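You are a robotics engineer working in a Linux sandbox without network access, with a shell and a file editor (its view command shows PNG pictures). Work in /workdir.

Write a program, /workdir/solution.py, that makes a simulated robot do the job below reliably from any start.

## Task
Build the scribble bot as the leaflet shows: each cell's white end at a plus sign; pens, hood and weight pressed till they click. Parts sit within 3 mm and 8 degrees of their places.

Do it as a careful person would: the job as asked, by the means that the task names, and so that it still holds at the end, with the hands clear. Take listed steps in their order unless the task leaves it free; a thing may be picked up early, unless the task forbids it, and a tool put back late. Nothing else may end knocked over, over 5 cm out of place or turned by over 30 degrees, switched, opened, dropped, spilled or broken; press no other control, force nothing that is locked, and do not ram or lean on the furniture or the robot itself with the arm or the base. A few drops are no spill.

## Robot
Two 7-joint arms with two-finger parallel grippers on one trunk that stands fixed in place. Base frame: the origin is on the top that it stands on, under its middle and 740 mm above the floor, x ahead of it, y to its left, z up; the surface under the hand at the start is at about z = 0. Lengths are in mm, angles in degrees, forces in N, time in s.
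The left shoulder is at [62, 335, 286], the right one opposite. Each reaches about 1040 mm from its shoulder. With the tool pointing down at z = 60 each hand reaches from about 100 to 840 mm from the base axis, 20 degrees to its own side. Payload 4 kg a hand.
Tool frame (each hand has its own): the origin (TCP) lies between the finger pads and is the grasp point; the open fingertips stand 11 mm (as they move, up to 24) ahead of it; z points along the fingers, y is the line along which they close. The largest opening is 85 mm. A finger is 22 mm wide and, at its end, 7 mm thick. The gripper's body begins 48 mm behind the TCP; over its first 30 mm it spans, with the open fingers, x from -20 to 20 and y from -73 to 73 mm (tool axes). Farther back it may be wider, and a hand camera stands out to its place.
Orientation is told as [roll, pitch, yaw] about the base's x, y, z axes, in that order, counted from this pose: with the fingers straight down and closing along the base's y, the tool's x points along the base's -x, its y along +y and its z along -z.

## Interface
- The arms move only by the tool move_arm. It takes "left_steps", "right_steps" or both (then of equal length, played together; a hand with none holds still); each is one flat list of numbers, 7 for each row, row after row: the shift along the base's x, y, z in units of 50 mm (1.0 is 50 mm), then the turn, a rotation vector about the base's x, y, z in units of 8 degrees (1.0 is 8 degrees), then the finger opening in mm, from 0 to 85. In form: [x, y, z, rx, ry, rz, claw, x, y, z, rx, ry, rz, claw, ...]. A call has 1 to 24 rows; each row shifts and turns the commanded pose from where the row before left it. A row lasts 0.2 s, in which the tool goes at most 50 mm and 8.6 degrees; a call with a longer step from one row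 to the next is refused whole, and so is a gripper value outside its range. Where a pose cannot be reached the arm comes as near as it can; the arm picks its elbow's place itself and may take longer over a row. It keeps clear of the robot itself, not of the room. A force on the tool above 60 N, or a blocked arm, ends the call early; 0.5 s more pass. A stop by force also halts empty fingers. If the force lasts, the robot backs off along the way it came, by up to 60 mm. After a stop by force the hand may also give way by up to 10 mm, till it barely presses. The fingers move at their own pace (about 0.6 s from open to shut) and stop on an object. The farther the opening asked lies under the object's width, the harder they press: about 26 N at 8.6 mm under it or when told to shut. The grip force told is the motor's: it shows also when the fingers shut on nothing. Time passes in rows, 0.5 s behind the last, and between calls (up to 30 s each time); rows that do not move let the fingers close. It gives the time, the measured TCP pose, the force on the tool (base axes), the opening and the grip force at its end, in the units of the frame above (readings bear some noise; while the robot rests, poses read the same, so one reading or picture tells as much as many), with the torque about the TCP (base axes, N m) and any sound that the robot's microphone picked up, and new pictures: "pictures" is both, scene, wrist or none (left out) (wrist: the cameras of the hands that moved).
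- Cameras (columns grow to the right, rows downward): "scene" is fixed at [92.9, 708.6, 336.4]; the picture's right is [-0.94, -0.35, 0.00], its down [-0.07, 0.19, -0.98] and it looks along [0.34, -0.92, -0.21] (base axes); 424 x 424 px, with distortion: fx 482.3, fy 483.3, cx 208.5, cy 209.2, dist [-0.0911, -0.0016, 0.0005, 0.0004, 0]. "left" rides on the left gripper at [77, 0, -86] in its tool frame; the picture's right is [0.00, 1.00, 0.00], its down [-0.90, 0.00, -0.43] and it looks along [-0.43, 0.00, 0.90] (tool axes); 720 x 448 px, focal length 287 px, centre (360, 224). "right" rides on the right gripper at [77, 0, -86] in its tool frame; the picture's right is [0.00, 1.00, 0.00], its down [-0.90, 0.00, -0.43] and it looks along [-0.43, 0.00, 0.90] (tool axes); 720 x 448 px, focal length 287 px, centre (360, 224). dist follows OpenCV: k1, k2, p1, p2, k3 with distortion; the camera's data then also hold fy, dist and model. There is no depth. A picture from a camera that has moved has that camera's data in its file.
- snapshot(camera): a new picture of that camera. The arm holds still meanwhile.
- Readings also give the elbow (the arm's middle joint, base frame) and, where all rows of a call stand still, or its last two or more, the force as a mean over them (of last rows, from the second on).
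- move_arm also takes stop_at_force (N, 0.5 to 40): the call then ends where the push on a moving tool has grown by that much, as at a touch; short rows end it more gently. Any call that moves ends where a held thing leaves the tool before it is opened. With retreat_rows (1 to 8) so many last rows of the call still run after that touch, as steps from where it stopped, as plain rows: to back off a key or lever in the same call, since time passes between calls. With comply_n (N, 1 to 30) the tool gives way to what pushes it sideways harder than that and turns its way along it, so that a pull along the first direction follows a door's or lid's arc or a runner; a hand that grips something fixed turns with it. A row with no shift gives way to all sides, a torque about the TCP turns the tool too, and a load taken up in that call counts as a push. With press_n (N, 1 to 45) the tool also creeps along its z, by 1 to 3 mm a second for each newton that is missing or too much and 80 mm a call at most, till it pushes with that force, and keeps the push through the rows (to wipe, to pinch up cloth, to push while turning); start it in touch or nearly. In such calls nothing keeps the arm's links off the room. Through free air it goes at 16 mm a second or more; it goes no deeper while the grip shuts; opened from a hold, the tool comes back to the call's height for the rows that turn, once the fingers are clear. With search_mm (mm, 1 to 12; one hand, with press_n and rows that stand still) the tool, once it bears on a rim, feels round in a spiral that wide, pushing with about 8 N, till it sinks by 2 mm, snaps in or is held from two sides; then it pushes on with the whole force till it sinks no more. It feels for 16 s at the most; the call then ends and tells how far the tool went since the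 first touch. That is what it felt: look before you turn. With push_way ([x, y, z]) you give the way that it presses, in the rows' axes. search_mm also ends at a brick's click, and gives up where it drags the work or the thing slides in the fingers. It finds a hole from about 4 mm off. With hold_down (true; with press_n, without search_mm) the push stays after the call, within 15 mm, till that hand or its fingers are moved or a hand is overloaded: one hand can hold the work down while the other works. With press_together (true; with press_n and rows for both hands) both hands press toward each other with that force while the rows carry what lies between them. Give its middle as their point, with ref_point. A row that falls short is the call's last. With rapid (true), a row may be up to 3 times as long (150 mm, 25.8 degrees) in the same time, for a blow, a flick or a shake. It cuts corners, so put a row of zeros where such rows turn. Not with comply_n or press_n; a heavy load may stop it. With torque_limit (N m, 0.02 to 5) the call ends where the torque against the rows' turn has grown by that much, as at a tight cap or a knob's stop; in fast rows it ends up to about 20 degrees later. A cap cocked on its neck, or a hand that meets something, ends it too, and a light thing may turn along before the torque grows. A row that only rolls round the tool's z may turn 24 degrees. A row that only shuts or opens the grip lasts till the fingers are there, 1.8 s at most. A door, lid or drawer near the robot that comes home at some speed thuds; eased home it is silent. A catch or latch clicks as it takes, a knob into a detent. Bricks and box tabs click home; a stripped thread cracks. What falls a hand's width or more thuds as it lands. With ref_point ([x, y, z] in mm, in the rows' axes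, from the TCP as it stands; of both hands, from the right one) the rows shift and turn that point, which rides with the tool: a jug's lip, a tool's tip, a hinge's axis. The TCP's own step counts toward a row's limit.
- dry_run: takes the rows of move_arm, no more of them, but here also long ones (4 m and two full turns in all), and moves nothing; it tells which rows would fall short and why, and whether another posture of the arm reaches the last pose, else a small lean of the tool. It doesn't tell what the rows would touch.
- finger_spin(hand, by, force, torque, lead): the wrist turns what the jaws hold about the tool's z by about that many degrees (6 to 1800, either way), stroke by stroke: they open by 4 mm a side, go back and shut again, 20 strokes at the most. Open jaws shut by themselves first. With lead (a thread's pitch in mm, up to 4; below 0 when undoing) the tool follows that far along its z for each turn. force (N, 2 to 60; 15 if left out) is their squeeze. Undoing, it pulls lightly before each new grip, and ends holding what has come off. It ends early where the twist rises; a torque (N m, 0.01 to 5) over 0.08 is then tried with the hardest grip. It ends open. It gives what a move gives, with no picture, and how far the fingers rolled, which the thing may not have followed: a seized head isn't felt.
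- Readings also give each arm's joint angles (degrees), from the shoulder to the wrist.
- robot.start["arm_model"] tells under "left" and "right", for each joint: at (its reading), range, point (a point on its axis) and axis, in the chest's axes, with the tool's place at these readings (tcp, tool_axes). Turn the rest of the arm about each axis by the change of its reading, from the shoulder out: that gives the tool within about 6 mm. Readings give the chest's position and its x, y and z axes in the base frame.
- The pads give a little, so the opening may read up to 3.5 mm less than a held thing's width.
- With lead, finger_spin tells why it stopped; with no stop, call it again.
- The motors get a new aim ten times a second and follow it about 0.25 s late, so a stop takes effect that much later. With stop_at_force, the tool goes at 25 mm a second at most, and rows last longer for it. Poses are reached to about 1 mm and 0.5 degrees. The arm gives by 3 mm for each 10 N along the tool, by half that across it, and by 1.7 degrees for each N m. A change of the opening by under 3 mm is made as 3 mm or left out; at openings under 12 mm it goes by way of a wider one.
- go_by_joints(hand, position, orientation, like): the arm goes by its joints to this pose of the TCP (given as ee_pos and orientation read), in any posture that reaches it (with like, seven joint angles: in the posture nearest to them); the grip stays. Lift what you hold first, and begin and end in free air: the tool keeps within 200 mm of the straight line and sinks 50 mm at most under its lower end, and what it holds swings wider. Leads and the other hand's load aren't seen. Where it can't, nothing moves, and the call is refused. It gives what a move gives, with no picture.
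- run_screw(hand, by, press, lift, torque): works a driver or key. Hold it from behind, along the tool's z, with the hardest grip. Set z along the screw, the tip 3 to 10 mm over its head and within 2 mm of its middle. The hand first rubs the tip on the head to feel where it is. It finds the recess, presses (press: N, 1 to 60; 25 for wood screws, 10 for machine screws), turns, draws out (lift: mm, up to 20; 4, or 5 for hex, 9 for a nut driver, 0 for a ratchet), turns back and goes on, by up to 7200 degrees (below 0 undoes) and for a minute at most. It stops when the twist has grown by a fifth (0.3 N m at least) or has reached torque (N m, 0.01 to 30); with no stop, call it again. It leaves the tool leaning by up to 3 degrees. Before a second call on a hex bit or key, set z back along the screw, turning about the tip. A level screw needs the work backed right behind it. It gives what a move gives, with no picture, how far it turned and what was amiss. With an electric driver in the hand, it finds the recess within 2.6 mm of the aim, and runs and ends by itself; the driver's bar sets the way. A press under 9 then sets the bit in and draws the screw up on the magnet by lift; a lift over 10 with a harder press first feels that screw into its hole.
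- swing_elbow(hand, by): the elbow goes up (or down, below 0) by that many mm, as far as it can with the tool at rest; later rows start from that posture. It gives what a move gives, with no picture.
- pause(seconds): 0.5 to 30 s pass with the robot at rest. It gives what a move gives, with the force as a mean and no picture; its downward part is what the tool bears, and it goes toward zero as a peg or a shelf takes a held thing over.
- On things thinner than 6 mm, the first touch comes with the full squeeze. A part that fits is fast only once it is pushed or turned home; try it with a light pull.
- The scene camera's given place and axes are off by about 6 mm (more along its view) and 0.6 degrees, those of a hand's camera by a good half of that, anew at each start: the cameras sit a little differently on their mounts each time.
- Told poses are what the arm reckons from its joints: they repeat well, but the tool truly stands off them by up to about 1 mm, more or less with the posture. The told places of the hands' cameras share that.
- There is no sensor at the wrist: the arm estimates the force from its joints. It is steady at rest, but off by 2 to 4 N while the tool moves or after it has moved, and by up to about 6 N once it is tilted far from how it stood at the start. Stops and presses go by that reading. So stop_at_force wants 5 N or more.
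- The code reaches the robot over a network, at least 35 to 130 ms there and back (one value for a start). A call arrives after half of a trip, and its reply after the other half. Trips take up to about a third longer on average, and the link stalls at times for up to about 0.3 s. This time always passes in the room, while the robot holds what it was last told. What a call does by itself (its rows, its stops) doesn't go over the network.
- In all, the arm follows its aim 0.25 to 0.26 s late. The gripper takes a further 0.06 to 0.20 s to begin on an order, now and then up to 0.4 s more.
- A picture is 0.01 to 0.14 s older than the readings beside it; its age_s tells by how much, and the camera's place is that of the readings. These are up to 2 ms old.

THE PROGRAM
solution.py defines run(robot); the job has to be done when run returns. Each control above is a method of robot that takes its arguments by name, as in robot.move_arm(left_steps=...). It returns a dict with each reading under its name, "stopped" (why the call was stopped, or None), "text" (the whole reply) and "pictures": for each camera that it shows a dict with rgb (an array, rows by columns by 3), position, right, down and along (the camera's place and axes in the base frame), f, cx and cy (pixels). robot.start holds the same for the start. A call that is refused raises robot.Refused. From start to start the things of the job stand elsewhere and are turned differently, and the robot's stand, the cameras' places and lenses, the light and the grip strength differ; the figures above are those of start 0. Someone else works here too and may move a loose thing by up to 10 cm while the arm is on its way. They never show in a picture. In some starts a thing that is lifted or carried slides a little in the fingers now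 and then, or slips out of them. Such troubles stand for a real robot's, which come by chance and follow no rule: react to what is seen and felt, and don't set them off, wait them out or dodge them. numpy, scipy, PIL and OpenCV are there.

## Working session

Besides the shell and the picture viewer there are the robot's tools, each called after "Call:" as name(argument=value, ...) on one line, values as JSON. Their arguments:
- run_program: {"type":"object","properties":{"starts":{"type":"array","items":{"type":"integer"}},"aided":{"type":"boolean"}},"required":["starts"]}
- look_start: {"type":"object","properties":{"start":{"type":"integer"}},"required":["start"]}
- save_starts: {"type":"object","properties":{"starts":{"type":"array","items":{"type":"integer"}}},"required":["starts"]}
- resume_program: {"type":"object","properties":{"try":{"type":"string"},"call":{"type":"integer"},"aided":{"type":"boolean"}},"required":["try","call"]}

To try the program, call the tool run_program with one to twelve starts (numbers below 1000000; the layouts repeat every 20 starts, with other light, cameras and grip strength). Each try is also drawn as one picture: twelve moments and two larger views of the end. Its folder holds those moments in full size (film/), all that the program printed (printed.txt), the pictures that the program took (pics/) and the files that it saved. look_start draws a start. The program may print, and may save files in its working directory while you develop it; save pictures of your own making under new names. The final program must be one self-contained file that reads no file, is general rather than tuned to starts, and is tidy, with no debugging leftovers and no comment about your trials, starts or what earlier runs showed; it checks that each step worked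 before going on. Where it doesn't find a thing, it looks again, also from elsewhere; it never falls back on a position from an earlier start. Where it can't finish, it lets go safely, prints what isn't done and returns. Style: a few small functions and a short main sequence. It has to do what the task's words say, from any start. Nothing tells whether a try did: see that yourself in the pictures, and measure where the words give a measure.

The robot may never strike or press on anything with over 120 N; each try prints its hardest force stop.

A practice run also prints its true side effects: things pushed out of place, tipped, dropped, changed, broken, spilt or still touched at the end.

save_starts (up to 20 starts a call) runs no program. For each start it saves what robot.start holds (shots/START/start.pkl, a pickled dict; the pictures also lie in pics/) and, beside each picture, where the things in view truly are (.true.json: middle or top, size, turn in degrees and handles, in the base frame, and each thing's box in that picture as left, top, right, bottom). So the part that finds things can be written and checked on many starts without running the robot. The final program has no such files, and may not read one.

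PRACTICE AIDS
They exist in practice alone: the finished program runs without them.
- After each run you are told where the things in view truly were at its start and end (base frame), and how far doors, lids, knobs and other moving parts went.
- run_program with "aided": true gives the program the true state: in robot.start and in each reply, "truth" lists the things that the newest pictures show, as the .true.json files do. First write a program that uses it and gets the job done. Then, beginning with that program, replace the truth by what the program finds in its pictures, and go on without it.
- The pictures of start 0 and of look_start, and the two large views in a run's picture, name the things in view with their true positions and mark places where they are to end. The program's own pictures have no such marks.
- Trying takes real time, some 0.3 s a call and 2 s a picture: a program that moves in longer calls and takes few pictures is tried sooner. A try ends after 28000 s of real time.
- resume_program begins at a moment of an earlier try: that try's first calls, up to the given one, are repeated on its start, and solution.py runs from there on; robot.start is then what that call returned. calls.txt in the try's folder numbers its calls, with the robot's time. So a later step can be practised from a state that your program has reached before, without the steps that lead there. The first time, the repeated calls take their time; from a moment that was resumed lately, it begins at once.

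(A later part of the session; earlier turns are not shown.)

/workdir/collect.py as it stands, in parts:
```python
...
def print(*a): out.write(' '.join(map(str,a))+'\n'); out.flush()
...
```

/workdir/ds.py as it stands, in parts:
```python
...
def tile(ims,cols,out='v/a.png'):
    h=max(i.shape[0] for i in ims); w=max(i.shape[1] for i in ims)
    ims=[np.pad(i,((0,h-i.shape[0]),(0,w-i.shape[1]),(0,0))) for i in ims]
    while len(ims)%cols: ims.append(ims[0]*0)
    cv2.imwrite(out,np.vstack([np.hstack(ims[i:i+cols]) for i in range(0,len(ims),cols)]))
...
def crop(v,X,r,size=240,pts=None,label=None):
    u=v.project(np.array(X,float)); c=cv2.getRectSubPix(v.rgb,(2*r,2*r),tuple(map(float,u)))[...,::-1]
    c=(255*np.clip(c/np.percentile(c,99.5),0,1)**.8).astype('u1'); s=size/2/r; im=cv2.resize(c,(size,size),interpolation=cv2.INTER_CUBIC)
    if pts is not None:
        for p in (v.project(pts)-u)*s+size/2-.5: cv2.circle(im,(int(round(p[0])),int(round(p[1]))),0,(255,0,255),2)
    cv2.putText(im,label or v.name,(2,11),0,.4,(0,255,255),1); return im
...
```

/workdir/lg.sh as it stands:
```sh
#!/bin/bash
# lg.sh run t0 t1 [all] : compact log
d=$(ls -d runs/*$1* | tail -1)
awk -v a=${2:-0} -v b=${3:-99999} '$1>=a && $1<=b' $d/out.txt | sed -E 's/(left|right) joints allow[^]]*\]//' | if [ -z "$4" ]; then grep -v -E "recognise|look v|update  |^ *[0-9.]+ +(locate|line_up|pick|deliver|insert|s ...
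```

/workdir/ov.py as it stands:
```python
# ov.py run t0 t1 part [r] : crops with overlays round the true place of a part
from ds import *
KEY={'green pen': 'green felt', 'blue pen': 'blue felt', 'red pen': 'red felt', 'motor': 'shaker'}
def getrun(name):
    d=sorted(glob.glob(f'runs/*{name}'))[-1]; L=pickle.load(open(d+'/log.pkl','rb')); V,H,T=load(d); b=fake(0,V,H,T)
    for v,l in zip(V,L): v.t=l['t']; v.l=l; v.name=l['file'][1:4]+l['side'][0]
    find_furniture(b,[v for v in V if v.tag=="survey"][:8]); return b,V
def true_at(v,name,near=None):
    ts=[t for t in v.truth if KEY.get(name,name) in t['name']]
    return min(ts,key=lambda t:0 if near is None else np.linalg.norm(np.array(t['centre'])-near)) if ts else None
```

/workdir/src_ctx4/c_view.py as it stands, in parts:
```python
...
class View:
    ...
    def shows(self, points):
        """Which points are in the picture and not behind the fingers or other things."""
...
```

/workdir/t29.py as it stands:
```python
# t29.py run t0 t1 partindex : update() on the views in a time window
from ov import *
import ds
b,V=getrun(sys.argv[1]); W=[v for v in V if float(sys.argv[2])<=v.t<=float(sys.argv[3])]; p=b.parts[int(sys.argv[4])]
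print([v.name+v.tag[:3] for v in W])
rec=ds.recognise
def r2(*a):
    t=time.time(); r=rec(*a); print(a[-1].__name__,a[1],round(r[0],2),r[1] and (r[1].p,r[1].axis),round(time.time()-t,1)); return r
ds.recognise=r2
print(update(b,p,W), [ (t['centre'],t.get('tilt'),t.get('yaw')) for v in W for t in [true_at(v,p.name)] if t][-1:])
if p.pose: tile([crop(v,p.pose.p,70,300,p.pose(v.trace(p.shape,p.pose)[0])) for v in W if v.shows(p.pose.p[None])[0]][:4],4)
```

Call:
run_program(starts=[3,8,12,13,11,2], aided=true)

```text
start 3: the program ran to its end; ended at 2572 s after 1326 calls; force stops 0; side effects: none; picture: runs/019_start3/film.png
truly, at the start (base frame, mm): round cell middle [319.0, 324.0, 19.0], turned -116.0 degrees; round cell middle [257.0, 178.0, 19.0], turned -148.0 degrees; shaker motor middle [437.0, 59.0, 41.0], turned 121.0 degrees; red felt pen middle [385.0, 365.0, 57.0], turned -90.0 degrees; blue felt pen middle [385.0, 310.0, 57.0], turned -90.0 degrees; green felt pen middle [385.0, 255.0, 57.0], turned -90.0 degrees; motor hood middle [264.0, -4.0, 29.0], turned -169.0 degrees; wobble weight middle [292.0, -144.0, 18.0], turned 173.0 degrees; green club t-shirt middle [619.0, 510.0, 35.0], its own corners (two of the hem, then the upper outer ends) [[538.0, 515.0, 2.0], [614.0, 533.0, 1.0], [635.0, 412.0, 1.0], [558.0, 583.0, 3.0]], the middle of its top edge [711.0, 458.0, 2.0], 17% lying open; bot deck middle [330.0, 93.0, 71.0], turned -90.0 degrees; blue project board middle [330.0, 100.0, 31.0], turned -90.0 degrees; bot leaflet middle [602.0, 134.0, 133.0], turned -91.0 degrees
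truly, at the end (base frame, mm): round cell middle [347.0, 132.0, 69.0], turned 90.0 degrees; round cell middle [315.0, 131.0, 69.0], turned -90.0 degrees; red felt pen middle [283.0, 148.0, 59.0], turned -65.0 degrees; blue felt pen middle [379.0, 147.0, 59.0], turned 128.0 degrees; green felt pen middle [331.0, 38.0, 59.0], turned 66.0 degrees; motor hood middle [331.0, 78.0, 93.0], turned -76.0 degrees; wobble weight middle [331.0, 69.0, 118.0], turned -89.0 degrees; bot deck middle [331.0, 93.0, 71.0], turned -90.0 degrees; blue project board middle [330.0, 100.0, 31.0], turned -90.0 degrees; blue club t-shirt middle [620.0, -312.0, 37.0], its own corners (two of the hem, then the upper outer ends) [[632.0, -380.0, 2.0], [602.0, -335.0, 2.0], [610.0, -202.0, 1.0], [683.0, -326.0, 5.0]], the middle of its top edge [627.0, -275.0, 56.0], 17% lying open; bot leaflet middle [602.0, 134.0, 133.0], turned -91.0 degrees
The scribble bot is built.
t=2572 cpu=211 views=193 Dc 485:heard: thud Dc 704:heard: thud Dm Dh 965:heard: thud set_down:hood@965 1256:heard: thud Dg Db 1840:heard: thud Dr 1918:left the 2121:left the Dw

start 8: the program ran to its end; ended at 2594 s after 1419 calls; force stops 0; side effects: none; picture: runs/019_start8/film.png
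truly, at the start (base frame, mm): round cell middle [207.0, 240.0, 19.0], turned -14.0 degrees; round cell middle [219.0, 169.0, 19.0], turned 12.0 degrees; shaker motor middle [315.0, -198.0, 41.0], turned -46.0 degrees; red felt pen middle [385.0, 265.0, 57.0], turned -90.0 degrees; blue felt pen middle [385.0, 210.0, 57.0], turned -90.0 degrees; green felt pen middle [385.0, 155.0, 57.0], turned -90.0 degrees; motor hood middle [296.0, -287.0, 29.0], turned -79.0 degrees; wobble weight middle [217.0, -172.0, 18.0], turned -29.0 degrees; bot deck middle [330.0, -7.0, 71.0], turned -90.0 degrees; bot leaflet middle [608.0, 12.0, 133.0], turned -91.0 degrees; blue project board middle [330.0, 0.0, 31.0], turned -90.0 degrees; green club t-shirt middle [619.0, 410.0, 35.0], its own corners (two of the hem, then the upper outer ends) [[538.0, 415.0, 2.0], [614.0, 433.0, 1.0], [635.0, 312.0, 1.0], [558.0, 483.0, 3.0]], the middle of its top edge [710.0, 358.0, 2.0], 17% lying open
truly, at the end (base frame, mm): round cell middle [347.0, 32.0, 69.0], turned 89.0 degrees; round cell middle [314.0, 32.0, 69.0], turned -91.0 degrees; red felt pen middle [282.0, 49.0, 59.0], turned -167.0 degrees; blue felt pen middle [378.0, 48.0, 59.0], turned -165.0 degrees; green felt pen middle [329.0, -62.0, 59.0], turned -14.0 degrees; motor hood middle [329.0, -22.0, 93.0], turned 157.0 degrees; wobble weight middle [329.0, -31.0, 118.0], turned -90.0 degrees; bot deck middle [330.0, -7.0, 71.0], turned -91.0 degrees; blue project board middle [330.0, 0.0, 31.0], turned -90.0 degrees; blue club t-shirt middle [620.0, -412.0, 37.0], its own corners (two of the hem, then the upper outer ends) [[632.0, -479.0, 2.0], [602.0, -435.0, 2.0], [611.0, -302.0, 1.0], [684.0, -426.0, 5.0]],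 the middle of its top edge [627.0, -375.0, 56.0], 17% lying open; bot leaflet middle [608.0, 12.0, 133.0], turned -91.0 degrees
The scribble bot is built.
t=2594 cpu=192 views=202 246:heard: thud Dc Dc 616:heard: thud Dm Dh Dg Db pick:blue pen@1519 pick:blue pen@1576 pick:blue pen@1627 pick:blue pen@1675 pick:blue pen@1719 pick:blue pen@1761 pick:blue pen@1802 pick:blue pen@1847 pick:blue pen@1888 pick:blue pen@1930 Dr 2402:heard: thud Dw

start 12: the program ran to its end; ended at 1348 s after 718 calls; force stops 0; side effects: none; picture: runs/019_start12/film.png
truly, at the start (base frame, mm): round cell middle [212.0, 196.0, 19.0], turned -85.0 degrees; round cell middle [225.0, 60.0, 19.0], turned 115.0 degrees; shaker motor middle [409.0, -130.0, 41.0], turned 78.0 degrees; red felt pen middle [385.0, 265.0, 57.0], turned -90.0 degrees; blue felt pen middle [385.0, 210.0, 57.0], turned -90.0 degrees; green felt pen middle [385.0, 155.0, 57.0], turned -90.0 degrees; motor hood middle [257.0, -73.0, 29.0], turned 42.0 degrees; wobble weight middle [233.0, -281.0, 18.0], turned 3.0 degrees; bot leaflet middle [608.0, -13.0, 133.0], turned -92.0 degrees; bot deck middle [330.0, -7.0, 71.0], turned -90.0 degrees; blue project board middle [330.0, 0.0, 31.0], turned -90.0 degrees; green club t-shirt middle [619.0, 410.0, 35.0], its own corners (two of the hem, then the upper outer ends) [[538.0, 415.0, 2.0], [614.0, 433.0, 1.0], [635.0, 312.0, 1.0], [558.0, 483.0, 3.0]], the middle of its top edge [710.0, 358.0, 2.0], 17% lying open
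truly, at the end (base frame, mm): round cell middle [346.0, 33.0, 69.0], turned 89.0 degrees; round cell middle [314.0, 33.0, 69.0], turned -90.0 degrees; shaker motor middle [494.0, -191.0, 14.0], turned 179.0 degrees; red felt pen middle [385.0, 265.0, 57.0], turned -90.0 degrees; blue felt pen middle [385.0, 210.0, 57.0], turned -90.0 degrees; green felt pen middle [385.0, 155.0, 57.0], turned -90.0 degrees; motor hood middle [257.0, -73.0, 29.0], turned 42.0 degrees; wobble weight middle [233.0, -281.0, 18.0], turned 3.0 degrees; bot leaflet middle [609.0, -13.0, 133.0], turned -92.0 degrees; green club t-shirt middle [619.0, 410.0, 35.0], its own corners (two of the hem, then the upper outer ends) [[538.0, 415.0, 2.0], [614.0, 433.0, 1.0], [635.0, 312.0, 1.0], [558.0, 483.0, 3.0]], the middle of its top edge [710.0, 358.0, 2.0], 17% lying open; bot deck middle [330.0, -6.0, 71.0], turned -90.0 degrees; blue club t-shirt middle [620.0, -412.0, 37.0], its own corners (two of the hem, then the upper outer ends) [[632.0, -479.0, 2.0], [602.0, -435.0, 2.0], [611.0, -302.0, 1.0], [684.0, -426.0, 5.0]], the middle of its top edge [627.0, -375.0, 56.0], 17% lying open; blue project board middle [330.0, 0.0, 31.0], turned -90.0 degrees
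Stopped: the motor could not be seated.
Not done: motor, hood, green pen, blue pen, red pen, weight
t=1348 cpu=120 views=103 Dc 447:heard: thud Dc Dm 714:left the pick:motor@811 pick:motor@874 pick:motor@938 pick:motor@997 pick:motor@1058 pick:motor@1117 pick:motor@1170 pick:motor@1233 pick:motor@1290 pick:motor@1344

start 13: the program ran to its end; ended at 1281 s after 734 calls; force stops 0; side effects: none; picture: runs/019_start13/film.png
truly, at the start (base frame, mm): round cell middle [415.0, 317.0, 19.0], turned -127.0 degrees; round cell middle [229.0, 235.0, 19.0], turned 29.0 degrees; shaker motor middle [452.0, 90.0, 41.0], turned -42.0 degrees; red felt pen middle [385.0, 265.0, 57.0], turned -90.0 degrees; blue felt pen middle [385.0, 210.0, 57.0], turned -90.0 degrees; green felt pen middle [385.0, 155.0, 57.0], turned -90.0 degrees; motor hood middle [287.0, -269.0, 29.0], turned -76.0 degrees; wobble weight middle [409.0, -254.0, 18.0], turned 36.0 degrees; bot deck middle [330.0, -7.0, 71.0], turned -90.0 degrees; green club t-shirt middle [619.0, 410.0, 35.0], its own corners (two of the hem, then the upper outer ends) [[538.0, 415.0, 2.0], [614.0, 433.0, 1.0], [635.0, 312.0, 1.0], [558.0, 483.0, 3.0]], the middle of its top edge [711.0, 358.0, 2.0], 17% lying open; blue project board middle [330.0, 0.0, 31.0], turned -90.0 degrees; bot leaflet middle [599.0, -5.0, 133.0], turned -89.0 degrees
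truly, at the end (base frame, mm): round cell middle [346.0, 32.0, 69.0], turned 90.0 degrees; round cell middle [314.0, 31.0, 69.0], turned -90.0 degrees; shaker motor middle [493.0, 24.0, 16.0], turned 1.0 degrees; red felt pen middle [385.0, 265.0, 57.0], turned -90.0 degrees; blue felt pen middle [385.0, 210.0, 57.0], turned -90.0 degrees; green felt pen middle [385.0, 155.0, 57.0], turned -90.0 degrees; motor hood middle [287.0, -269.0, 29.0], turned -76.0 degrees; wobble weight middle [409.0, -254.0, 18.0], turned 36.0 degrees; green club t-shirt middle [619.0, 410.0, 35.0], its own corners (two of the hem, then the upper outer ends) [[538.0, 415.0, 2.0], [614.0, 433.0, 1.0], [635.0, 312.0, 1.0], [558.0, 483.0, 3.0]], the middle of its top edge [711.0, 358.0, 2.0], 17% lying open; blue club t-shirt middle [620.0, -412.0, 37.0], its own corners (two of the hem, then the upper outer ends) [[632.0, -480.0, 2.0], [602.0, -435.0, 2.0], [610.0, -302.0, 1.0], [683.0, -426.0, 5.0]], the middle of its top edge [627.0, -375.0, 56.0], 17% lying open; bot leaflet middle [600.0, -5.0, 133.0], turned -89.0 degrees
Stopped: the motor is not to be found.
Not done: motor, hood, green pen, blue pen, red pen, weight
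t=1281 cpu=129 views=112 230:heard: thud Dc pick:cell@357 Dc 824:left the 870:left the 973:heard: thud Dm

start 11: the program ran to its end; ended at 1487 s after 786 calls; force stops 0; side effects: none; picture: runs/019_start11/film.png
truly, at the start (base frame, mm): round cell middle [229.0, 169.0, 19.0], turned 39.0 degrees; round cell middle [202.0, 68.0, 19.0], turned 58.0 degrees; shaker motor middle [511.0, -176.0, 14.0], turned 101.0 degrees; red felt pen middle [385.0, 265.0, 57.0], turned -90.0 degrees; blue felt pen middle [385.0, 210.0, 57.0], turned -90.0 degrees; green felt pen middle [385.0, 155.0, 57.0], turned -90.0 degrees; motor hood middle [213.0, -31.0, 29.0], turned 134.0 degrees; wobble weight middle [457.0, -253.0, 18.0], turned -32.0 degrees; bot deck middle [330.0, -7.0, 71.0], turned -90.0 degrees; bot leaflet middle [607.0, 61.0, 133.0], turned -87.0 degrees; blue project board middle [330.0, 0.0, 31.0], turned -90.0 degrees; green club t-shirt middle [619.0, 410.0, 35.0], its own corners (two of the hem, then the upper outer ends) [[538.0, 415.0, 2.0], [614.0, 433.0, 1.0], [635.0, 312.0, 1.0], [558.0, 483.0, 3.0]], the middle of its top edge [710.0, 358.0, 2.0], 17% lying open; blue club t-shirt middle [620.0, -412.0, 37.0], its own corners (two of the hem, then the upper outer ends) [[632.0, -479.0, 2.0], [602.0, -435.0, 2.0], [611.0, -302.0, 1.0], [684.0, -426.0, 5.0]], the middle of its top edge [627.0, -375.0, 56.0], 17% lying open
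truly, at the end (base frame, mm): round cell middle [346.0, 33.0, 69.0], turned 90.0 degrees; round cell middle [314.0, 33.0, 69.0], turned -90.0 degrees; shaker motor middle [225.0, -58.0, 26.0], turned -78.0 degrees; motor hood middle [213.0, -25.0, 29.0], turned 134.0 degrees; wobble weight middle [457.0, -253.0, 18.0], turned -32.0 degrees; bot deck middle [330.0, -6.0, 71.0], turned -90.0 degrees; blue club t-shirt middle [620.0, -412.0, 37.0], its own corners (two of the hem, then the upper outer ends) [[632.0, -479.0, 2.0], [602.0, -435.0, 2.0], [611.0, -302.0, 1.0], [684.0, -426.0, 5.0]], the middle of its top edge [627.0, -375.0, 56.0], 17% lying open; blue project board middle [330.0, 0.0, 31.0], turned -90.0 degrees
Stopped: the motor could not be seated.
Not done: motor, hood, green pen, blue pen, red pen, weight
t=1487 cpu=166 views=112 Dc Dc 501:heard: thud Dm 747:heard: thud pick:motor@939 pick:motor@1000 pick:motor@1063 pick:motor@1121 pick:motor@1173 pick:motor@1230 pick:motor@1288 pick:motor@1340 pick:motor@1412 pick:motor@1483

start 2: the program ran to its end; ended at 2546 s after 1327 calls; force stops 0; side effects: none; picture: runs/019_start2/film.png
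truly, at the start (base frame, mm): round cell middle [420.0, 232.0, 19.0], turned -75.0 degrees; round cell middle [231.0, 190.0, 19.0], turned 121.0 degrees; shaker motor middle [466.0, -119.0, 41.0], turned -151.0 degrees; red felt pen middle [385.0, 265.0, 57.0], turned -90.0 degrees; blue felt pen middle [385.0, 210.0, 57.0], turned -90.0 degrees; green felt pen middle [385.0, 155.0, 57.0], turned -90.0 degrees; motor hood middle [456.0, -267.0, 29.0], turned -68.0 degrees; wobble weight middle [204.0, -33.0, 18.0], turned 44.0 degrees; bot deck middle [330.0, -7.0, 71.0], turned -90.0 degrees; bot leaflet middle [607.0, -4.0, 133.0], turned -93.0 degrees; blue project board middle [330.0, 0.0, 31.0], turned -90.0 degrees; green club t-shirt middle [619.0, 410.0, 35.0], its own corners (two of the hem, then the upper outer ends) [[538.0, 415.0, 2.0], [614.0, 433.0, 1.0], [635.0, 312.0, 1.0], [558.0, 483.0, 3.0]], the middle of its top edge [710.0, 358.0, 2.0], 17% lying open
truly, at the end (base frame, mm): round cell middle [314.0, 33.0, 69.0], turned -90.0 degrees; round cell middle [346.0, 33.0, 69.0], turned 90.0 degrees; red felt pen middle [282.0, 49.0, 59.0], turned 15.0 degrees; blue felt pen middle [378.0, 48.0, 59.0], turned -25.0 degrees; green felt pen middle [330.0, -62.0, 59.0], turned 147.0 degrees; motor hood middle [330.0, -22.0, 93.0], turned -31.0 degrees; wobble weight middle [331.0, -31.0, 118.0], turned -90.0 degrees; bot deck middle [330.0, -7.0, 71.0], turned -90.0 degrees; blue project board middle [330.0, 0.0, 31.0], turned -90.0 degrees; blue club t-shirt middle [620.0, -412.0, 37.0], its own corners (two of the hem, then the upper outer ends) [[632.0, -479.0, 2.0], [602.0, -435.0, 2.0], [611.0, -302.0, 1.0], [684.0, -426.0, 5.0]], the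 middle of its top edge [627.0, -375.0, 56.0], 17% lying open; bot leaflet middle [607.0, -4.0, 133.0], turned -93.0 degrees
The scribble bot is built.
t=2546 cpu=245 views=190 280:heard: thud Dc Dc Dm 979:heard: thud Dh 1150:blocked 1154:blocked 1160:blocked 1168:blocked set_down:hood@1168 1176:blocked 1238:blocked refused refused Dg Db 2095:heard: thud Dr 2170:reach Dw
```

```bash
cd /workdir; ./lg.sh 019_start12 600 945; echo; ./lg.sh 019_start13 955 1290 | head -30
```

```text
 601.6 deliver -> True 
 622.9 shown_in_seat -> True cell d[-0. 1.2 0.4] rot[-0.4 0. 0.6] m0.97 TRUTH[314.0, 33.0, 69.0] yaw-90.0 tilt0 err[-0. 0.5 0.4] 
 622.9 in_seat -> True 
 650.8 update -> True motor <[409. -130.1 36.3] ax[0 0 100] hx-19> TRUTH[409.0, -130.0, 41.0] yaw78.0 tilt0 err[-0. -0.1 -0.3] 
 650.8 plan -> [G(right motor w27.6 held<[0. -0. 25.9] ax[0 0 -100] hx-101>) Goal(seat 0 <[330. -21.9 86.8] ax[0 0 100] hx165>)] 
 664.7 lastlook <[409.1 -130. 36.3] ax[0 0 100] hx-19> d [0.1 0.1 -0. ] 0.75
 667.6 #373 m r [409. -129.5 62.5] F [0. 1.6 -0.7] w 37.20 stop_at_force: 8 
 668.5 pick -> True 
 671.1 DROP motor <[398.6 -115.6 158.9] ax[0 0 -100] hx-96>
 672.3 carry -> False 
 674.6 deliver -> False 
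 696.5 update -> True motor <[406.5 -127.9 36.3] ax[0 0 100] hx-24> TRUTH[406.0, -127.0, 41.0] yaw90.0 tilt0 err[0.5 -0.9 -0.3] 
 696.5 plan -> [G(right motor w27.6 held<[-0. -0. 25.9] ax[0 0 -100] hx129>) Goal(seat 0 <[330. -21.9 86.8] ax[0 0 100] hx150>)] 
 708.2 lastlook <[405.9 -127.8 36.3] ax[0 0 100] hx-24> d [0.4 -0.9 -0. ] 0.82
 711.3 #405 m r [405.9 -127.7 61.8] F [0. 0.8 -1. ] w 36.80 stop_at_force: 8 
 712.4 pick -> True 
 713.8 #407 m r [405.8 -128.6 159.7] F [0.4 0.4 1. ] w 0.00 stopped in row 4 (right hand): the held thing left the tool; the commanded pose is now the measured one
 713.8 carry -> False 
 716.1 deliver -> False 
 748.1 update -> True motor <[494.8 -157.4 13.8] ax[-4 -100 0] hx-2> TRUTH[495.0, -162.0, 14.0] yaw177.0 tilt90 err[-0.4 0.2 -0.2] 
 780.3 update -> True motor <[495. -157.7 13.8] ax[-5 -100 0] hx-3> TRUTH[495.0, -162.0, 14.0] yaw177.0 tilt90 err[-0.2 -0.1 -0.2] 
 780.3 plan -> [G(right motor w37.4 held<[0. -0. 29.5] ax[0 -100 0] hx-180>) Goal(board 158 <[407.4 -247.7 25.8] ax[0 -100 0] hx-0>)] 
 806.7 lastlook <[495.3 -158.1 13.8] ax[-5 -100 0] hx-3> d [0.3 -0.4 -0. ] 0.64
 809.7 #453 m r [495.6 -157.7 43.7] F [-0.2 0.4 2.5] w 46.40 stop_at_force: 8 
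 811.4 pick -> False 
 842.6 update -> True motor <[495. -160.9 13.7] ax[-5 -100 0] hx-3> TRUTH[495.0, -165.0, 14.0] yaw177.0 tilt90 err[-0.2 -0.3 -0.3] 
 842.6 plan -> [G(right motor w37.4 held<[0. 0. 29.5] ax[0 -100 0] hx-180>) Goal(board 158 <[407.4 -247.7 25.8] ax[-50 87 0] hx-150>)] 
 869.4 lastlook <[494.8 -160.9 13.7] ax[-5 -100 0] hx-3> d [-0.2 0. 0. ] 0.64
 872.5 #482 m r [494.8 -161.3 43.6] F [0.1 0.1 1.2] w 46.40 stop_at_force: 8 
 874.0 pick -> False 
 908.5 update -> True motor <[494.9 -164.4 13.8] ax[-4 -100 0] hx-2> TRUTH[495.0, -168.0, 14.0] yaw178.0 tilt90 err[-0.2 -0.8 -0.2] 
 908.5 plan -> [G(right motor w37.4 held<[0. -0. 29.5] ax[0 -100 0] hx-180>) Goal(board 158 <[407.4 -247.7 25.8] ax[-50 87 0] hx-150>)] 
 933.1 lastlook <[494.7 -164.3 13.8] ax[-4 -100 0] hx-2> d [-0.3 0. -0. ] 0.65
 936.2 #511 m r [494.9 -164.1 43.6] F [1.4 2. 0.7] w 46.40 stop_at_force: 8 
 937.8 pick -> False 

 964.2 lastlook <[496. 115.3 18.6] ax[-1 100 0] hx-180> d [-0.4 -0.3 0. ] 0.62
 967.3 #526 m l [495.6 115.1 47.9] F [0.8 1.4 1.4] w 46.40 stop_at_force: 8 
 969.0 pick -> True 
 973.3 #529 m l [370.9 -36.1 151.6] F [1.3 -0.1 0.1] w 45.20 heard: thud
 973.3 DROP motor <[370.9 -36.1 151.6] ax[0 0 -100] hx-163>
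 974.5 carry -> False 
 977.0 deliver -> False 
1019.8 update -> False motor <[371.1 -35.5 30. ] ax[-29 96 0] hx-163> TRUTH[493.0, 24.0, 16.0] yaw1.0 tilt89 err[-123.2 -55.3 14. ] 
1080.8 update -> False motor None 
1141.9 update -> False motor None 
1213.3 update -> False motor None 
1272.0 update -> True motor <[498.2 15.8 23.7] ax[30 30 91] hx135> TRUTH[493.0, 24.0, 16.0] yaw1.0 tilt89 err[6.5 -6.8 11.7] 
```

```bash
cd /workdir && ./lg.sh 019_start11 690 1070; echo; ./lg.sh 019_start8 1450 1635;  ./lg.sh 019_start8 1890 1990
```

```text
 691.2 update -> True motor <[300.1 -119.3 25.8] ax[71 -70 0] hx45> TRUTH[304.0, -122.0, 26.0] yaw45.0 tilt90 err[-0.8 -0.4 -0.2] 
 719.5 update -> True motor <[300.3 -119.1 25.8] ax[71 -70 0] hx45> TRUTH[304.0, -122.0, 26.0] yaw45.0 tilt90 err[-0.5 -0.2 -0.2] 
 719.5 plan -> [G(right motor w27.6 held<[-6.9 0. 23.2] ax[71 0 -71] hx-91>) Goal(board -1 <[331.4 -243.5 36.3] ax[0 0 100] hx-150>)] 
 734.3 lastlook <[302. -120.6 25.8] ax[71 -70 0] hx46> d [0.7 -0.6 -0. ] 0.58
 737.5 #417 m r [317.1 -135.4 37.6] F [-1.3 0.6 -2.1] w 36.30 stop_at_force: 8 
 738.6 pick -> True 
 747.1 #420 g r [336. -215.4 259.3] F [-1.7 0.4 0.4] w 0.00 heard: thud | stopped (right hand): the held thing left the tool; the commanded pose is now the measured one
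 747.1 carry -> False 
 748.4 deliver -> False 
 784.3 update -> False motor <[336.1 -214.1 30. ] ax[13 41 90] hx164> TRUTH[199.0, -63.0, 26.0] yaw-78.0 tilt90 err[137.7 -149.2 8. ] 
 863.9 update -> True motor <[195.5 -63.8 25.8] ax[97 23 0] hx103> TRUTH[199.0, -63.0, 26.0] yaw-78.0 tilt90 err[0.8 0.2 -0.2] 
 908.4 update -> True motor <[195.7 -64.1 25.8] ax[97 23 0] hx103> TRUTH[199.0, -63.0, 26.0] yaw-78.0 tilt90 err[1. -0.1 -0.2] 
 908.4 plan -> [G(left motor w37.4 held<[-3. 0. 29.5] ax[0 -100 0] hx180>) Goal(board 152 <[279.4 -219.5 25.8] ax[100 0 0] hx90>)] 
 934.0 lastlook <[195.7 -64.3 25.8] ax[97 24 0] hx104> d [0.1 -0.2 -0. ] 0.71
 937.2 #508 m l [199.7 -81.5 49.9] F [0.1 -2.6 -0.9] w 46.50 stop_at_force: 8 
 938.7 pick -> False 
 976.1 update -> True motor <[198. -63.1 25.8] ax[98 21 0] hx102> TRUTH[202.0, -62.0, 26.0] yaw-79.0 tilt90 err[0.3 -0.2 -0.2] 
 976.1 plan -> [G(left motor w37.4 held<[-3. 0. 29.5] ax[0 -100 0] hx-180>) Goal(board 152 <[279.4 -219.5 25.8] ax[50 -87 0] hx30>)] 
 994.8 lastlook <[198.4 -63.2 25.8] ax[97 23 0] hx103> d [0.4 -0.1 0. ] 0.71
 998.0 #537 m l [202.2 -80.1 50.2] F [1.5 -0.7 0. ] w 46.50 stop_at_force: 8 
 999.7 pick -> False 
1039.1 update -> True motor <[200.5 -62.4 25.8] ax[98 18 0] hx100> TRUTH[205.0, -62.0, 26.0] yaw-80.0 tilt90 err[-0.2 0.4 -0.2] 
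1039.1 plan -> [G(left motor w37.4 held<[-3. -0. 29.5] ax[0 -100 0] hx-180>) Goal(board 147 <[279.4 -219.5 25.8] ax[100 0 0] hx90>)] 
1058.3 lastlook <[201.2 -63. 25.8] ax[98 20 0] hx102> d [-0.3 0.3 0. ] 0.71
1061.4 #570 m l [204.3 -79.8 49.4] F [-0.1 -0.1 0.4] w 46.50 stop_at_force: 8 
1063.1 pick -> False 

1461.8 lastlook <[385.4 210.5 57. ] ax[0 0 100] hx-15> d [-0.3 0.2 0. ] 0.82
1464.7 #781 m l [385.1 210.2 102.4] F [0. -0.7 -0.7] w 22.40 stop_at_force: 8 
1465.6 pick -> True 
1470.2 DROP blue pen <[381.3 110. 189. ] ax[0 0 -100] hx-27>
1471.3 carry -> False 
1473.2 deliver -> False 
1496.8 update -> True blue pen <[382.3 102.5 36.6] ax[-2 85 53] hx-178> TRUTH[381.0, 101.0, 39.0] yaw-173.0 tilt55 err[1.3 1.5 -2.4] 
1496.8 plan -> [G(left blue pen w13.5 held<[-0.2 -0. 46.6] ax[23 0 -97] hx-90>) Goal(seat 0 <[377.6 48.7 59. ] ax[0 0 100] hx-45>)] 
1516.9 lastlook <[381.1 97.2 36.6] ax[0 85 53] hx-180> d [-1.2 -0.3 0. ] 0.46
1519.0 #813 m l [382.2 130.5 99.3] F [-0.8 -3.3 -0.5] w 22.10 stop_at_force: 8 TOUCH
1519.0 pick -> False 
1555.0 update -> True blue pen <[381.6 100.4 37.7] ax[-4 83 56] hx-177> TRUTH[381.0, 101.0, 39.0] yaw-173.0 tilt55 err[0.6 -0.6 -1.3] 
1555.0 plan -> [G(left blue pen w13.5 held<[-0.7 -0. 45.5] ax[20 0 -98] hx-90>) Goal(seat 0 <[377.6 48.7 59. ] ax[0 0 100] hx15>)] 
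1574.3 lastlook <[382.4 97.2 37.7] ax[-5 83 56] hx-176> d [0.8 1.8 -0. ] 0.82
1576.4 #841 m l [380.7 129.6 99.7] F [0. -1.4 -1. ] w 22.40 stop_at_force: 8 TOUCH
1576.4 pick -> False 
1610.7 update -> True blue pen <[381.9 100.1 38.1] ax[-5 82 56] hx-177> TRUTH[381.0, 101.0, 39.0] yaw-173.0 tilt55 err[0.9 -0.9 -0.9] 
1610.7 plan -> [G(left blue pen w13.5 held<[1.4 -0. 45.2] ax[19 0 -98] hx-89>) Goal(seat 0 <[377.6 48.7 59. ] ax[0 0 100] hx120>)] 
1626.6 lastlook <[381.4 98.5 38.1] ax[-5 82 56] hx-177> d [0.5 1.4 -0. ] 0.44
1626.6 pick -> False 
1917.4 update -> True blue pen <[381.7 100.2 38.2] ax[-5 82 57] hx-177> TRUTH[381.0, 101.0, 39.0] yaw-173.0 tilt55 err[0.7 -0.8 -0.8] 
1917.4 plan -> [G(left blue pen w13.5 held<[-1.9 -0. 45.9] ax[18 0 -98] hx-88>) Goal(seat 0 <[377.6 48.7 59. ] ax[0 0 100] hx30>)] 
1928.0 lastlook <[380.3 99.6 38.2] ax[-3 82 57] hx-179> d [-0.4 0.4 0. ] 0.89
1929.9 #1063 m l [379. 132.9 101.5] F [-0.1 -1.6 -0.3] w 22.40 stop_at_force: 8 TOUCH
1929.9 pick -> False 
1966.7 update -> True blue pen <[381.8 100. 38.2] ax[-5 82 57] hx-178> TRUTH[381.0, 101.0, 39.0] yaw-173.0 tilt55 err[0.8 -1. -0.8] 
1966.7 plan -> [G(left blue pen w13.5 held<[8.8 0. 42.4] ax[-43 0 -90] hx92>) Goal(seat 0 <[377.6 48.7 59.5] ax[0 0 100] hx-180>)] 
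1976.3 lastlook <[381.4 100.2 38.2] ax[-5 82 57] hx-178> d [-0.4 0.3 0. ] 0.78
1979.1 #1091 m l [379.4 128.9 70.6] F [1.3 -1.1 -0.2] w 22.40 stop_at_force: 8 
1980.2 pick -> True 
1984.5 carry -> True 
1986.3 measure_held  <[8.5 0. 42.7] ax[-44 0 -90] hx92> m0.66 TRUTH[377.0, 49.0, 155.0] yaw-164.0 tilt1 err[-0.1 0.4 -0.5] 
1986.3 measure_deck  <[330.7 -1.1 0. ] ax[0 0 100] hx1> yaw0.8 m0.70 
1988.2 measure_held  <[8.5 -0. 42.8] ax[-44 0 -90] hx92> m0.63 TRUTH[379.0, 48.0, 132.0] yaw-164.0 tilt1 err[-0.4 0.6 -0.6] 
1988.2 measure_deck  <[330.8 -1.4 0. ] ax[0 0 100] hx1> yaw0.7 m0.69 
```

```bash
cd /workdir && ./lg.sh 019_start12 808 814 all | head; ./lg.sh 019_start11 936 941 all | head -6; python3 - <<'E'
from ov import *
b,V=getrun('019_start12'); p=b.parts[2]
W=[v for v in V if 750<v.t<810]
t=true_at(W[0],'motor'); ims=[crop(v,t['centre'],70,300) for v in W]
b,V=getrun('019_start11'); W=[v for v in V if 870<v.t<937]
t=true_at(W[0],'motor'); ims+=[crop(v,t['centre'],70,300) for v in W]
b,V=getrun('019_start13'); W=[v for v in V if 1020<v.t and v.shows(np.array([[493,24,16.]]))[0]]
print([(v.name,round(v.t)) for v in W])
ims+=[crop(v,[493,24,16],50,300) for v in W[:8]]
tile(ims,4)
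E
```

```text
 809.7 #453 m r [495.6 -157.7 43.7] F [-0.2 0.4 2.5] w 46.40 stop_at_force: 8 
 811.4 #454 m r [495. -158.1 42.6] F [0.1 0.1 0.3] w 43.60 
 811.4 pick -> False 
 812.3 #455 m r [495. -158.1 42.7] F [0. 0.2 0.2] w 46.40 
 814.0 #456 m r [495.4 -158. 260.4] F [-0.8 0.5 -1.2] w 46.40 
 814.0 locate motor 3
 937.2 #508 m l [199.7 -81.5 49.9] F [0.1 -2.6 -0.9] w 46.50 stop_at_force: 8 
 938.7 #509 m l [199.7 -81.3 49.9] F [0.3 -2.2 -0.9] w 43.70 
 938.7 pick -> False 
 940.1 #510 m l [199.7 -81.3 49.9] F [0.4 -2.1 -1. ] w 46.50 
[('080r', 1041), ('082r', 1050), ('083r', 1055), ('084l', 1067), ('087l', 1081), ('090r', 1107), ('091r', 1111), ('092l', 1127), ('099r', 1183), ('100l', 1200), ('102l', 1209), ('103l', 1213), ('104r', 1232), ('107r', 1246), ('108l', 1258), ('111l', 1272)]
```

View /workdir/v/a.png

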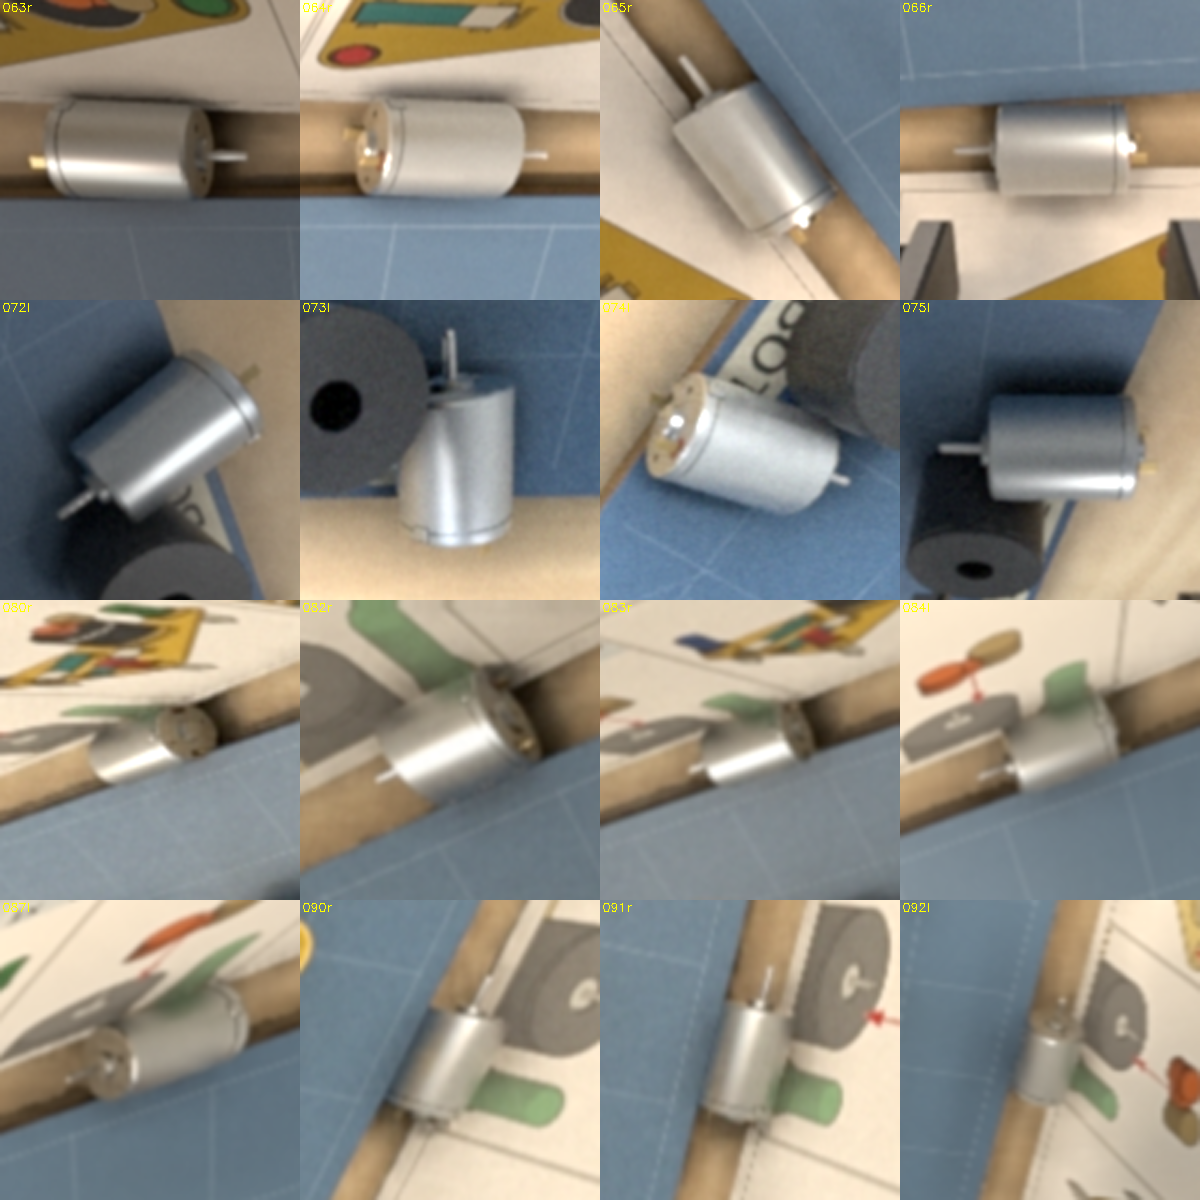

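```bash
cd /workdir && python3 t29.py 019_start13 1020 1081 2;  python3 t29.py 019_start13 1082 1142 2; python3 t29.py 019_start13 1143 1214 2; grep -h "find_furniture" runs/019_start13/out.txt; python3 - <<'E'
from ov import *
b,V=getrun('019_start8'); W=[v for v in V if 1500<v.t<1580]
print([(v.name,v.t) for v in W])
tile([cv2.resize(v.rgb[...,::-1].astype('u1'),None,fx=.8,fy=.8) for v in W[:4]],2)
E
```

```text
['080rsur', '081rsur', '082rsur', '083rsur', '084lsur', '085lsur', '086lsur', '087lsur']
resting [493.74  19.3   29.99] 0.57 (array([494.56,  19.93,  13.8 ]), array([-0.01,  1.  , -0.  ])) 0.6
resting [ 121.46 -356.42  118.01] 0.19 (array([ 109.94, -355.31,   23.3 ]), array([ 0.4 , -0.25,  0.88])) 0.4
resting [157.89 219.56 118.  ] 0.12 (array([168.67, 214.33,  13.8 ]), array([-0.99, -0.17, -0.  ])) 0.5
resting [121.95 299.58 118.  ] 0.15 (array([108.4 , 300.48,  23.2 ]), array([ 0.38, -0.4 ,  0.84])) 0.4
askew [493.74  19.3   29.99] 0.57 (array([500.26,  12.86,  32.06]), array([-0.19, -0.22, -0.96])) 1.9
askew [ 121.46 -356.42  118.01] 0.4 (array([ 116.86, -358.45,  126.93]), array([-0.9 ,  0.01, -0.43])) 1.5
askew [157.89 219.56 118.  ] 0.54 (array([163.32, 212.22, 131.33]), array([ 0.55, -0.41, -0.73])) 1.5
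askew [121.95 299.58 118.  ] 0.53 (array([111.73, 299.2 , 112.81]), array([-0.09, -1.  ,  0.  ])) 1.4
False [([493.0, 24.0, 16.0], 89, 1.0)]
['088rsur', '089rsur', '090rsur', '091rsur', '092lsur', '093lsur', '094lsur', '095lsur']
resting [  29.43 -388.35   75.02] 0.36 (array([  23.62, -391.62,   24.11]), array([0.29, 0.21, 0.93])) 0.4
resting [  93.52 -276.39   95.01] 0.28 (array([  81.62, -281.54,   23.62]), array([0.3 , 0.32, 0.9 ])) 0.4
resting [29.79 87.65 95.  ] 0.11 (array([24.23, 78.37, 23.21]), array([-0.  ,  0.55,  0.83])) 0.4
resting [ 53.8   99.64 118.  ] 0.06 (array([ 45.98, 107.99,  23.81]), array([ 0.29, -0.29,  0.91])) 0.3
askew [  29.43 -388.35   75.02] 0.47 (array([  23.73, -390.2 ,   71.  ]), array([-0.52, -0.36, -0.78])) 1.5
askew [  93.52 -276.39   95.01] 0.46 (array([  86.08, -273.3 ,   90.86]), array([-0.37,  0.91, -0.18])) 1.5
askew [29.79 87.65 95.  ] 0.52 (array([34.46, 87.32, 94.7 ]), array([-0.66, -0.45, -0.6 ])) 1.5
askew [ 53.8   99.64 118.  ] 0.56 (array([ 45.37,  97.26, 109.11]), array([-0.6 , -0.48, -0.64])) 1.4
False [([493.0, 24.0, 16.0], 89, 1.0)]
['096rsur', '097rsur', '098rsur', '099rsur', '100lsur', '101lsur', '102lsur', '103lsur']
resting [  29.52 -268.35   52.01] 0.41 (array([  35.39, -280.83,   23.72]), array([0.42, 0.06, 0.91])) 0.3
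resting [ 30.03 395.65 118.  ] 0.38 (array([ 26.37, 383.36,  13.79]), array([0.71, 0.7 , 0.  ])) 0.3
resting [  29.54 -240.35   75.01] 0.4 (array([  16.59, -234.67,   23.81]), array([ 0.34, -0.21,  0.91])) 0.3
resting [ 85.93 267.61  95.  ] 0.34 (array([ 80.31, 281.01,  23.35]), array([ 0.01, -0.47,  0.88])) 0.4
askew [  29.52 -268.35   52.01] 0.5 (array([  27.77, -258.54,   57.09]), array([ 0.93,  0.24, -0.28])) 1.4
askew [ 30.03 395.65 118.  ] 0.35 (array([ 22.87, 399.17, 124.46]), array([ 0.81,  0.51, -0.29])) 1.5
askew [  29.54 -240.35   75.01] 0.56 (array([  29.09, -250.02,   69.24]), array([ 0.93,  0.26, -0.27])) 1.4
askew [ 85.93 267.61  95.  ] 0.48 (array([ 84.9 , 265.95, 102.57]), array([-0.08,  0.27, -0.96])) 1.4
False [([493.0, 24.0, 16.0], 89, 1.0)]
 161.6 find_furniture -> None <[329.7  -0.6  -0. ] ax[  0   0 100] hx-0> <[504.2  -7.1  -0. ] ax[  0   0 100] hx1> (0.2s)
[('116l', 1516.9), ('117l', 1533.7), ('118l', 1544.0), ('119l', 1555.0), ('120l', 1574.3)]
```

View /workdir/v/a.png

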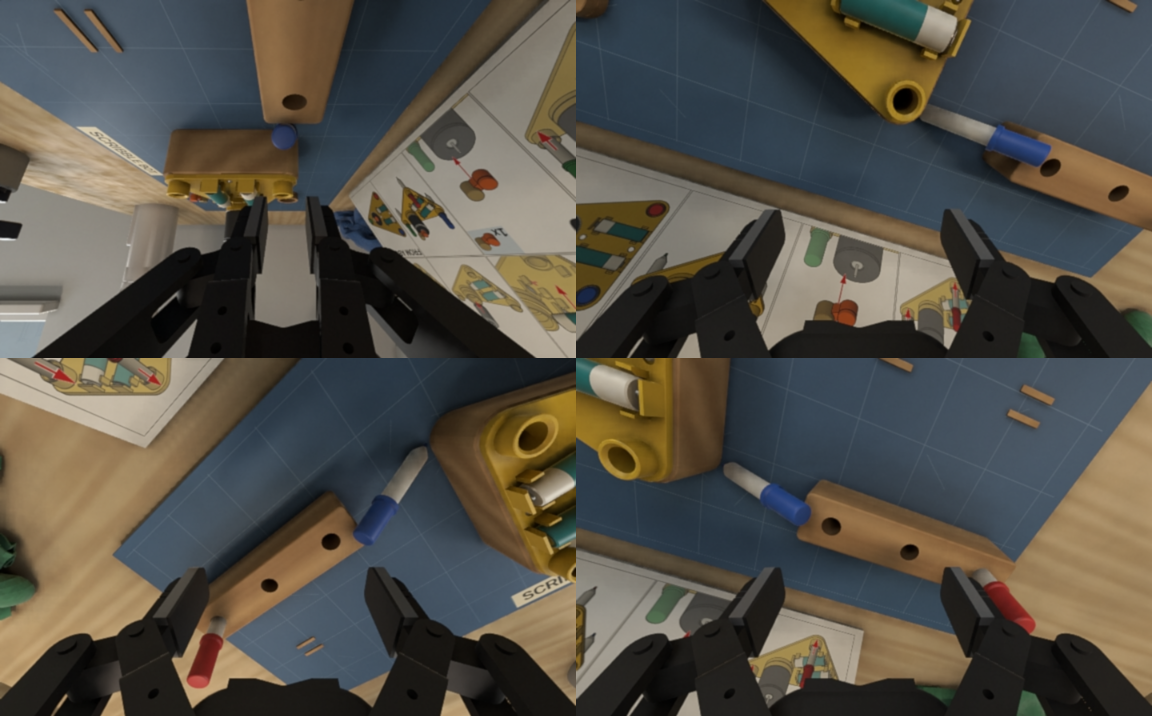

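```bash
cd /workdir && W=330 ./lg.sh 019_start2 1085 1300 | grep -v measure_ | head -34; ./lg.sh 019_start3 940 970 | head -20
```

```text
1096.6 update -> True hood <[436.2 -205. 28.5] ax[0 0 -100] hx-7> TRUTH[436.0, -206.0, 29.0] yaw-59.0 tilt180 err[0.2 1. -0.5] 
1125.0 update -> True hood <[436.2 -205.2 28.5] ax[0 0 -100] hx-7> TRUTH[436.0, -206.0, 29.0] yaw-59.0 tilt180 err[0.2 0.8 -0.5] 
1125.0 plan -> [G(right hood w40.6 held<[-0.5 -0. 10.1] ax[-71 0 71] hx-74>) Goal(board 146 <[280.3 -219.5 32.2] ax[-50 87 0] hx30>)] 
1139.5 lastlook <[435.2 -204.9 28.5] ax[0 0 -100] hx-7> d [0. 0.3 -0. ] 0.59
1142.8 #596 m r [433.5 -198.4 36.3] F [-0.4 -1.3 1.5] w 49.30 stop_at_force: 8 
1144.0 pick -> True 
1149.5 #599 m r [289.9 -225.4 73.8] F [-1.6 -0.8 -2.2] w 39.70 the right upper arm leant on something, up to 57 N | hardest press of base, trunk or arm so far: 40 N | stopped in row 14 (right hand): the arm was blocked (upper arm on something outside); the commanded pose is now the measured one
1149.5 carry -> False 
1149.5 plan -> [G(right hood w40.6 held<[-0.8 0. 10.1] ax[-71 0 71] hx-74>) Goal(board 146 <[280.3 -219.5 32.2] ax[-50 87 0] hx30>)] 
1153.2 #600 m r [289.5 -225.5 65.8] F [-0.6 -0.9 -0.9] w 39.70 hardest press of base, trunk or arm so far: 40 N
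1154.2 #601 m r [287.7 -226.6 66. ] F [-0.6 -0.6 -1.3] w 39.70 the right upper arm leant on something, up to 48 N | hardest press of base, trunk or arm so far: 40 N | stopped in row 1 (right hand): the arm was blocked (upper arm on something outside); the commanded pose is now the measured one
1154.2 carry -> False 
1154.2 plan -> [G(right hood w40.6 held<[-0.8 0. 10.1] ax[-71 0 71] hx-74>) Goal(board 146 <[280.3 -219.5 32.2] ax[-50 87 0] hx30>)] 
1158.0 #602 m r [288. -227.2 65.2] F [-0.8 -0.3 -1.5] w 39.70 the right upper arm leant on something, up to 9 N | hardest press of base, trunk or arm so far: 40 N
1160.0 #603 m r [286.2 -227.2 67.8] F [-0.8 -0.4 -1.2] w 39.70 the right upper arm leant on something, up to 72 N | hardest press of base, trunk or arm so far: 71 N | stopped in row 1 (right hand): the arm was blocked (upper arm on something outside); the commanded pose is now the measured one
1160.0 carry -> False 
1160.0 plan -> [G(right hood w40.6 held<[-0.8 0. 10.1] ax[-71 0 71] hx-74>) Goal(board 146 <[280.3 -219.5 32.2] ax[-50 87 0] hx30>)] 
1163.6 #604 m r [286.7 -227.4 64.7] F [-0.3 -0.1 -0.7] w 39.70 hardest press of base, trunk or arm so far: 71 N
1164.5 #605 m r [284.4 -227.1 65.4] F [-0.8 -0.3 -0.5] w 39.70 the right upper arm leant on something, up to 19 N | hardest press of base, trunk or arm so far: 71 N
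1164.5 carry -> True 
1165.3 #606 m r [283.5 -225.8 73.8] F [-1.3 0.1 -1.6] w 39.70 the right upper arm leant on something, up to 20 N | hardest press of base, trunk or arm so far: 71 N
1167.6 #609 m r [284.7 -226.5 73.7] F [-2. 0.2 -0.9] w 39.70 the right upper arm leant on something, up to 44 N | hardest press of base, trunk or arm so far: 71 N | stopped in row 2 (right hand): the arm was blocked (upper arm on something outside); the commanded pose is now the measured one
1167.6 set_down -> False 
1167.6 plan -> [G(right hood w40.6 held<[4. -0.1 12.3] ax[-35 -3 94] hx-65>) None] 
1167.6 plan -> [G(right hood w40.6 held<[4. -0.1 12.3] ax[-35 -3 94] hx-65>) None] 
1176.0 #610 m r [287.3 -229. 41.9] F [-0.9 -0.5 -0.7] w 39.70 stop_at_force: 6 the right upper arm leant on something, up to 70 N | hardest press of base, trunk or arm so far: 71 N | stopped in row 9 (right hand): the arm was blocked (upper arm on something outside); the commanded pose is now the measured one
1177.1 #611 m r [287.3 -229.1 41.8] F [-0.9 -0.5 -0.6] w 49.60 hardest press of base, trunk or arm so far: 71 N
1178.7 #612 m r [287.2 -229.5 259.5] F [-2.1 1.1 -2.3] w 49.60 hardest press of base, trunk or arm so far: 71 N
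1178.7 deliver -> False 
1183.8 #613 g r [365.5 -230.3 260.2] F [-0.5 0.3 -0.3] w 49.60 hardest press of base, trunk or arm so far: 71 N
1185.4 #615 m r [364.9 -230.3 99.9] F [0.6 -0.7 0.2] w 85.10 hardest press of base, trunk or arm so far: 71 N
1188.2 #618 m r [364.7 -230.1 260.4] F [0.4 0. -0.4] w 85.10 hardest press of base, trunk or arm so far: 71 N
1193.8 #619 g r [250.1 -150.8 260. ] F [1. 0.6 -0.1] w 85.10 hardest press of base, trunk or arm so far: 71 N
1195.3 #621 m r [249.7 -151.2 99.3] F [-0.9 0.4 0.3] w 85.10 hardest press of base, trunk or arm so far: 71 N
 950.8 lastlook <[182.4 4.2 32.3] ax[52 85 0] hx149> d [0.1 -0.2 -0. ] 0.79
 954.1 #487 m l [189.6 14.4 41.7] F [1.4 2.7 1.2] w 49.30 stop_at_force: 8 
 955.4 pick -> True 
 963.7 carry -> True 
 965.2 #492 m l [265.3 -52.5 163.1] F [-0.7 -1.7 5. ] w 0.00 heard: thud | stopped in row 5 (left hand): the held thing left the tool; the commanded pose is now the measured one
 965.2 set_down -> False 
 967.7 deliver -> False 
```

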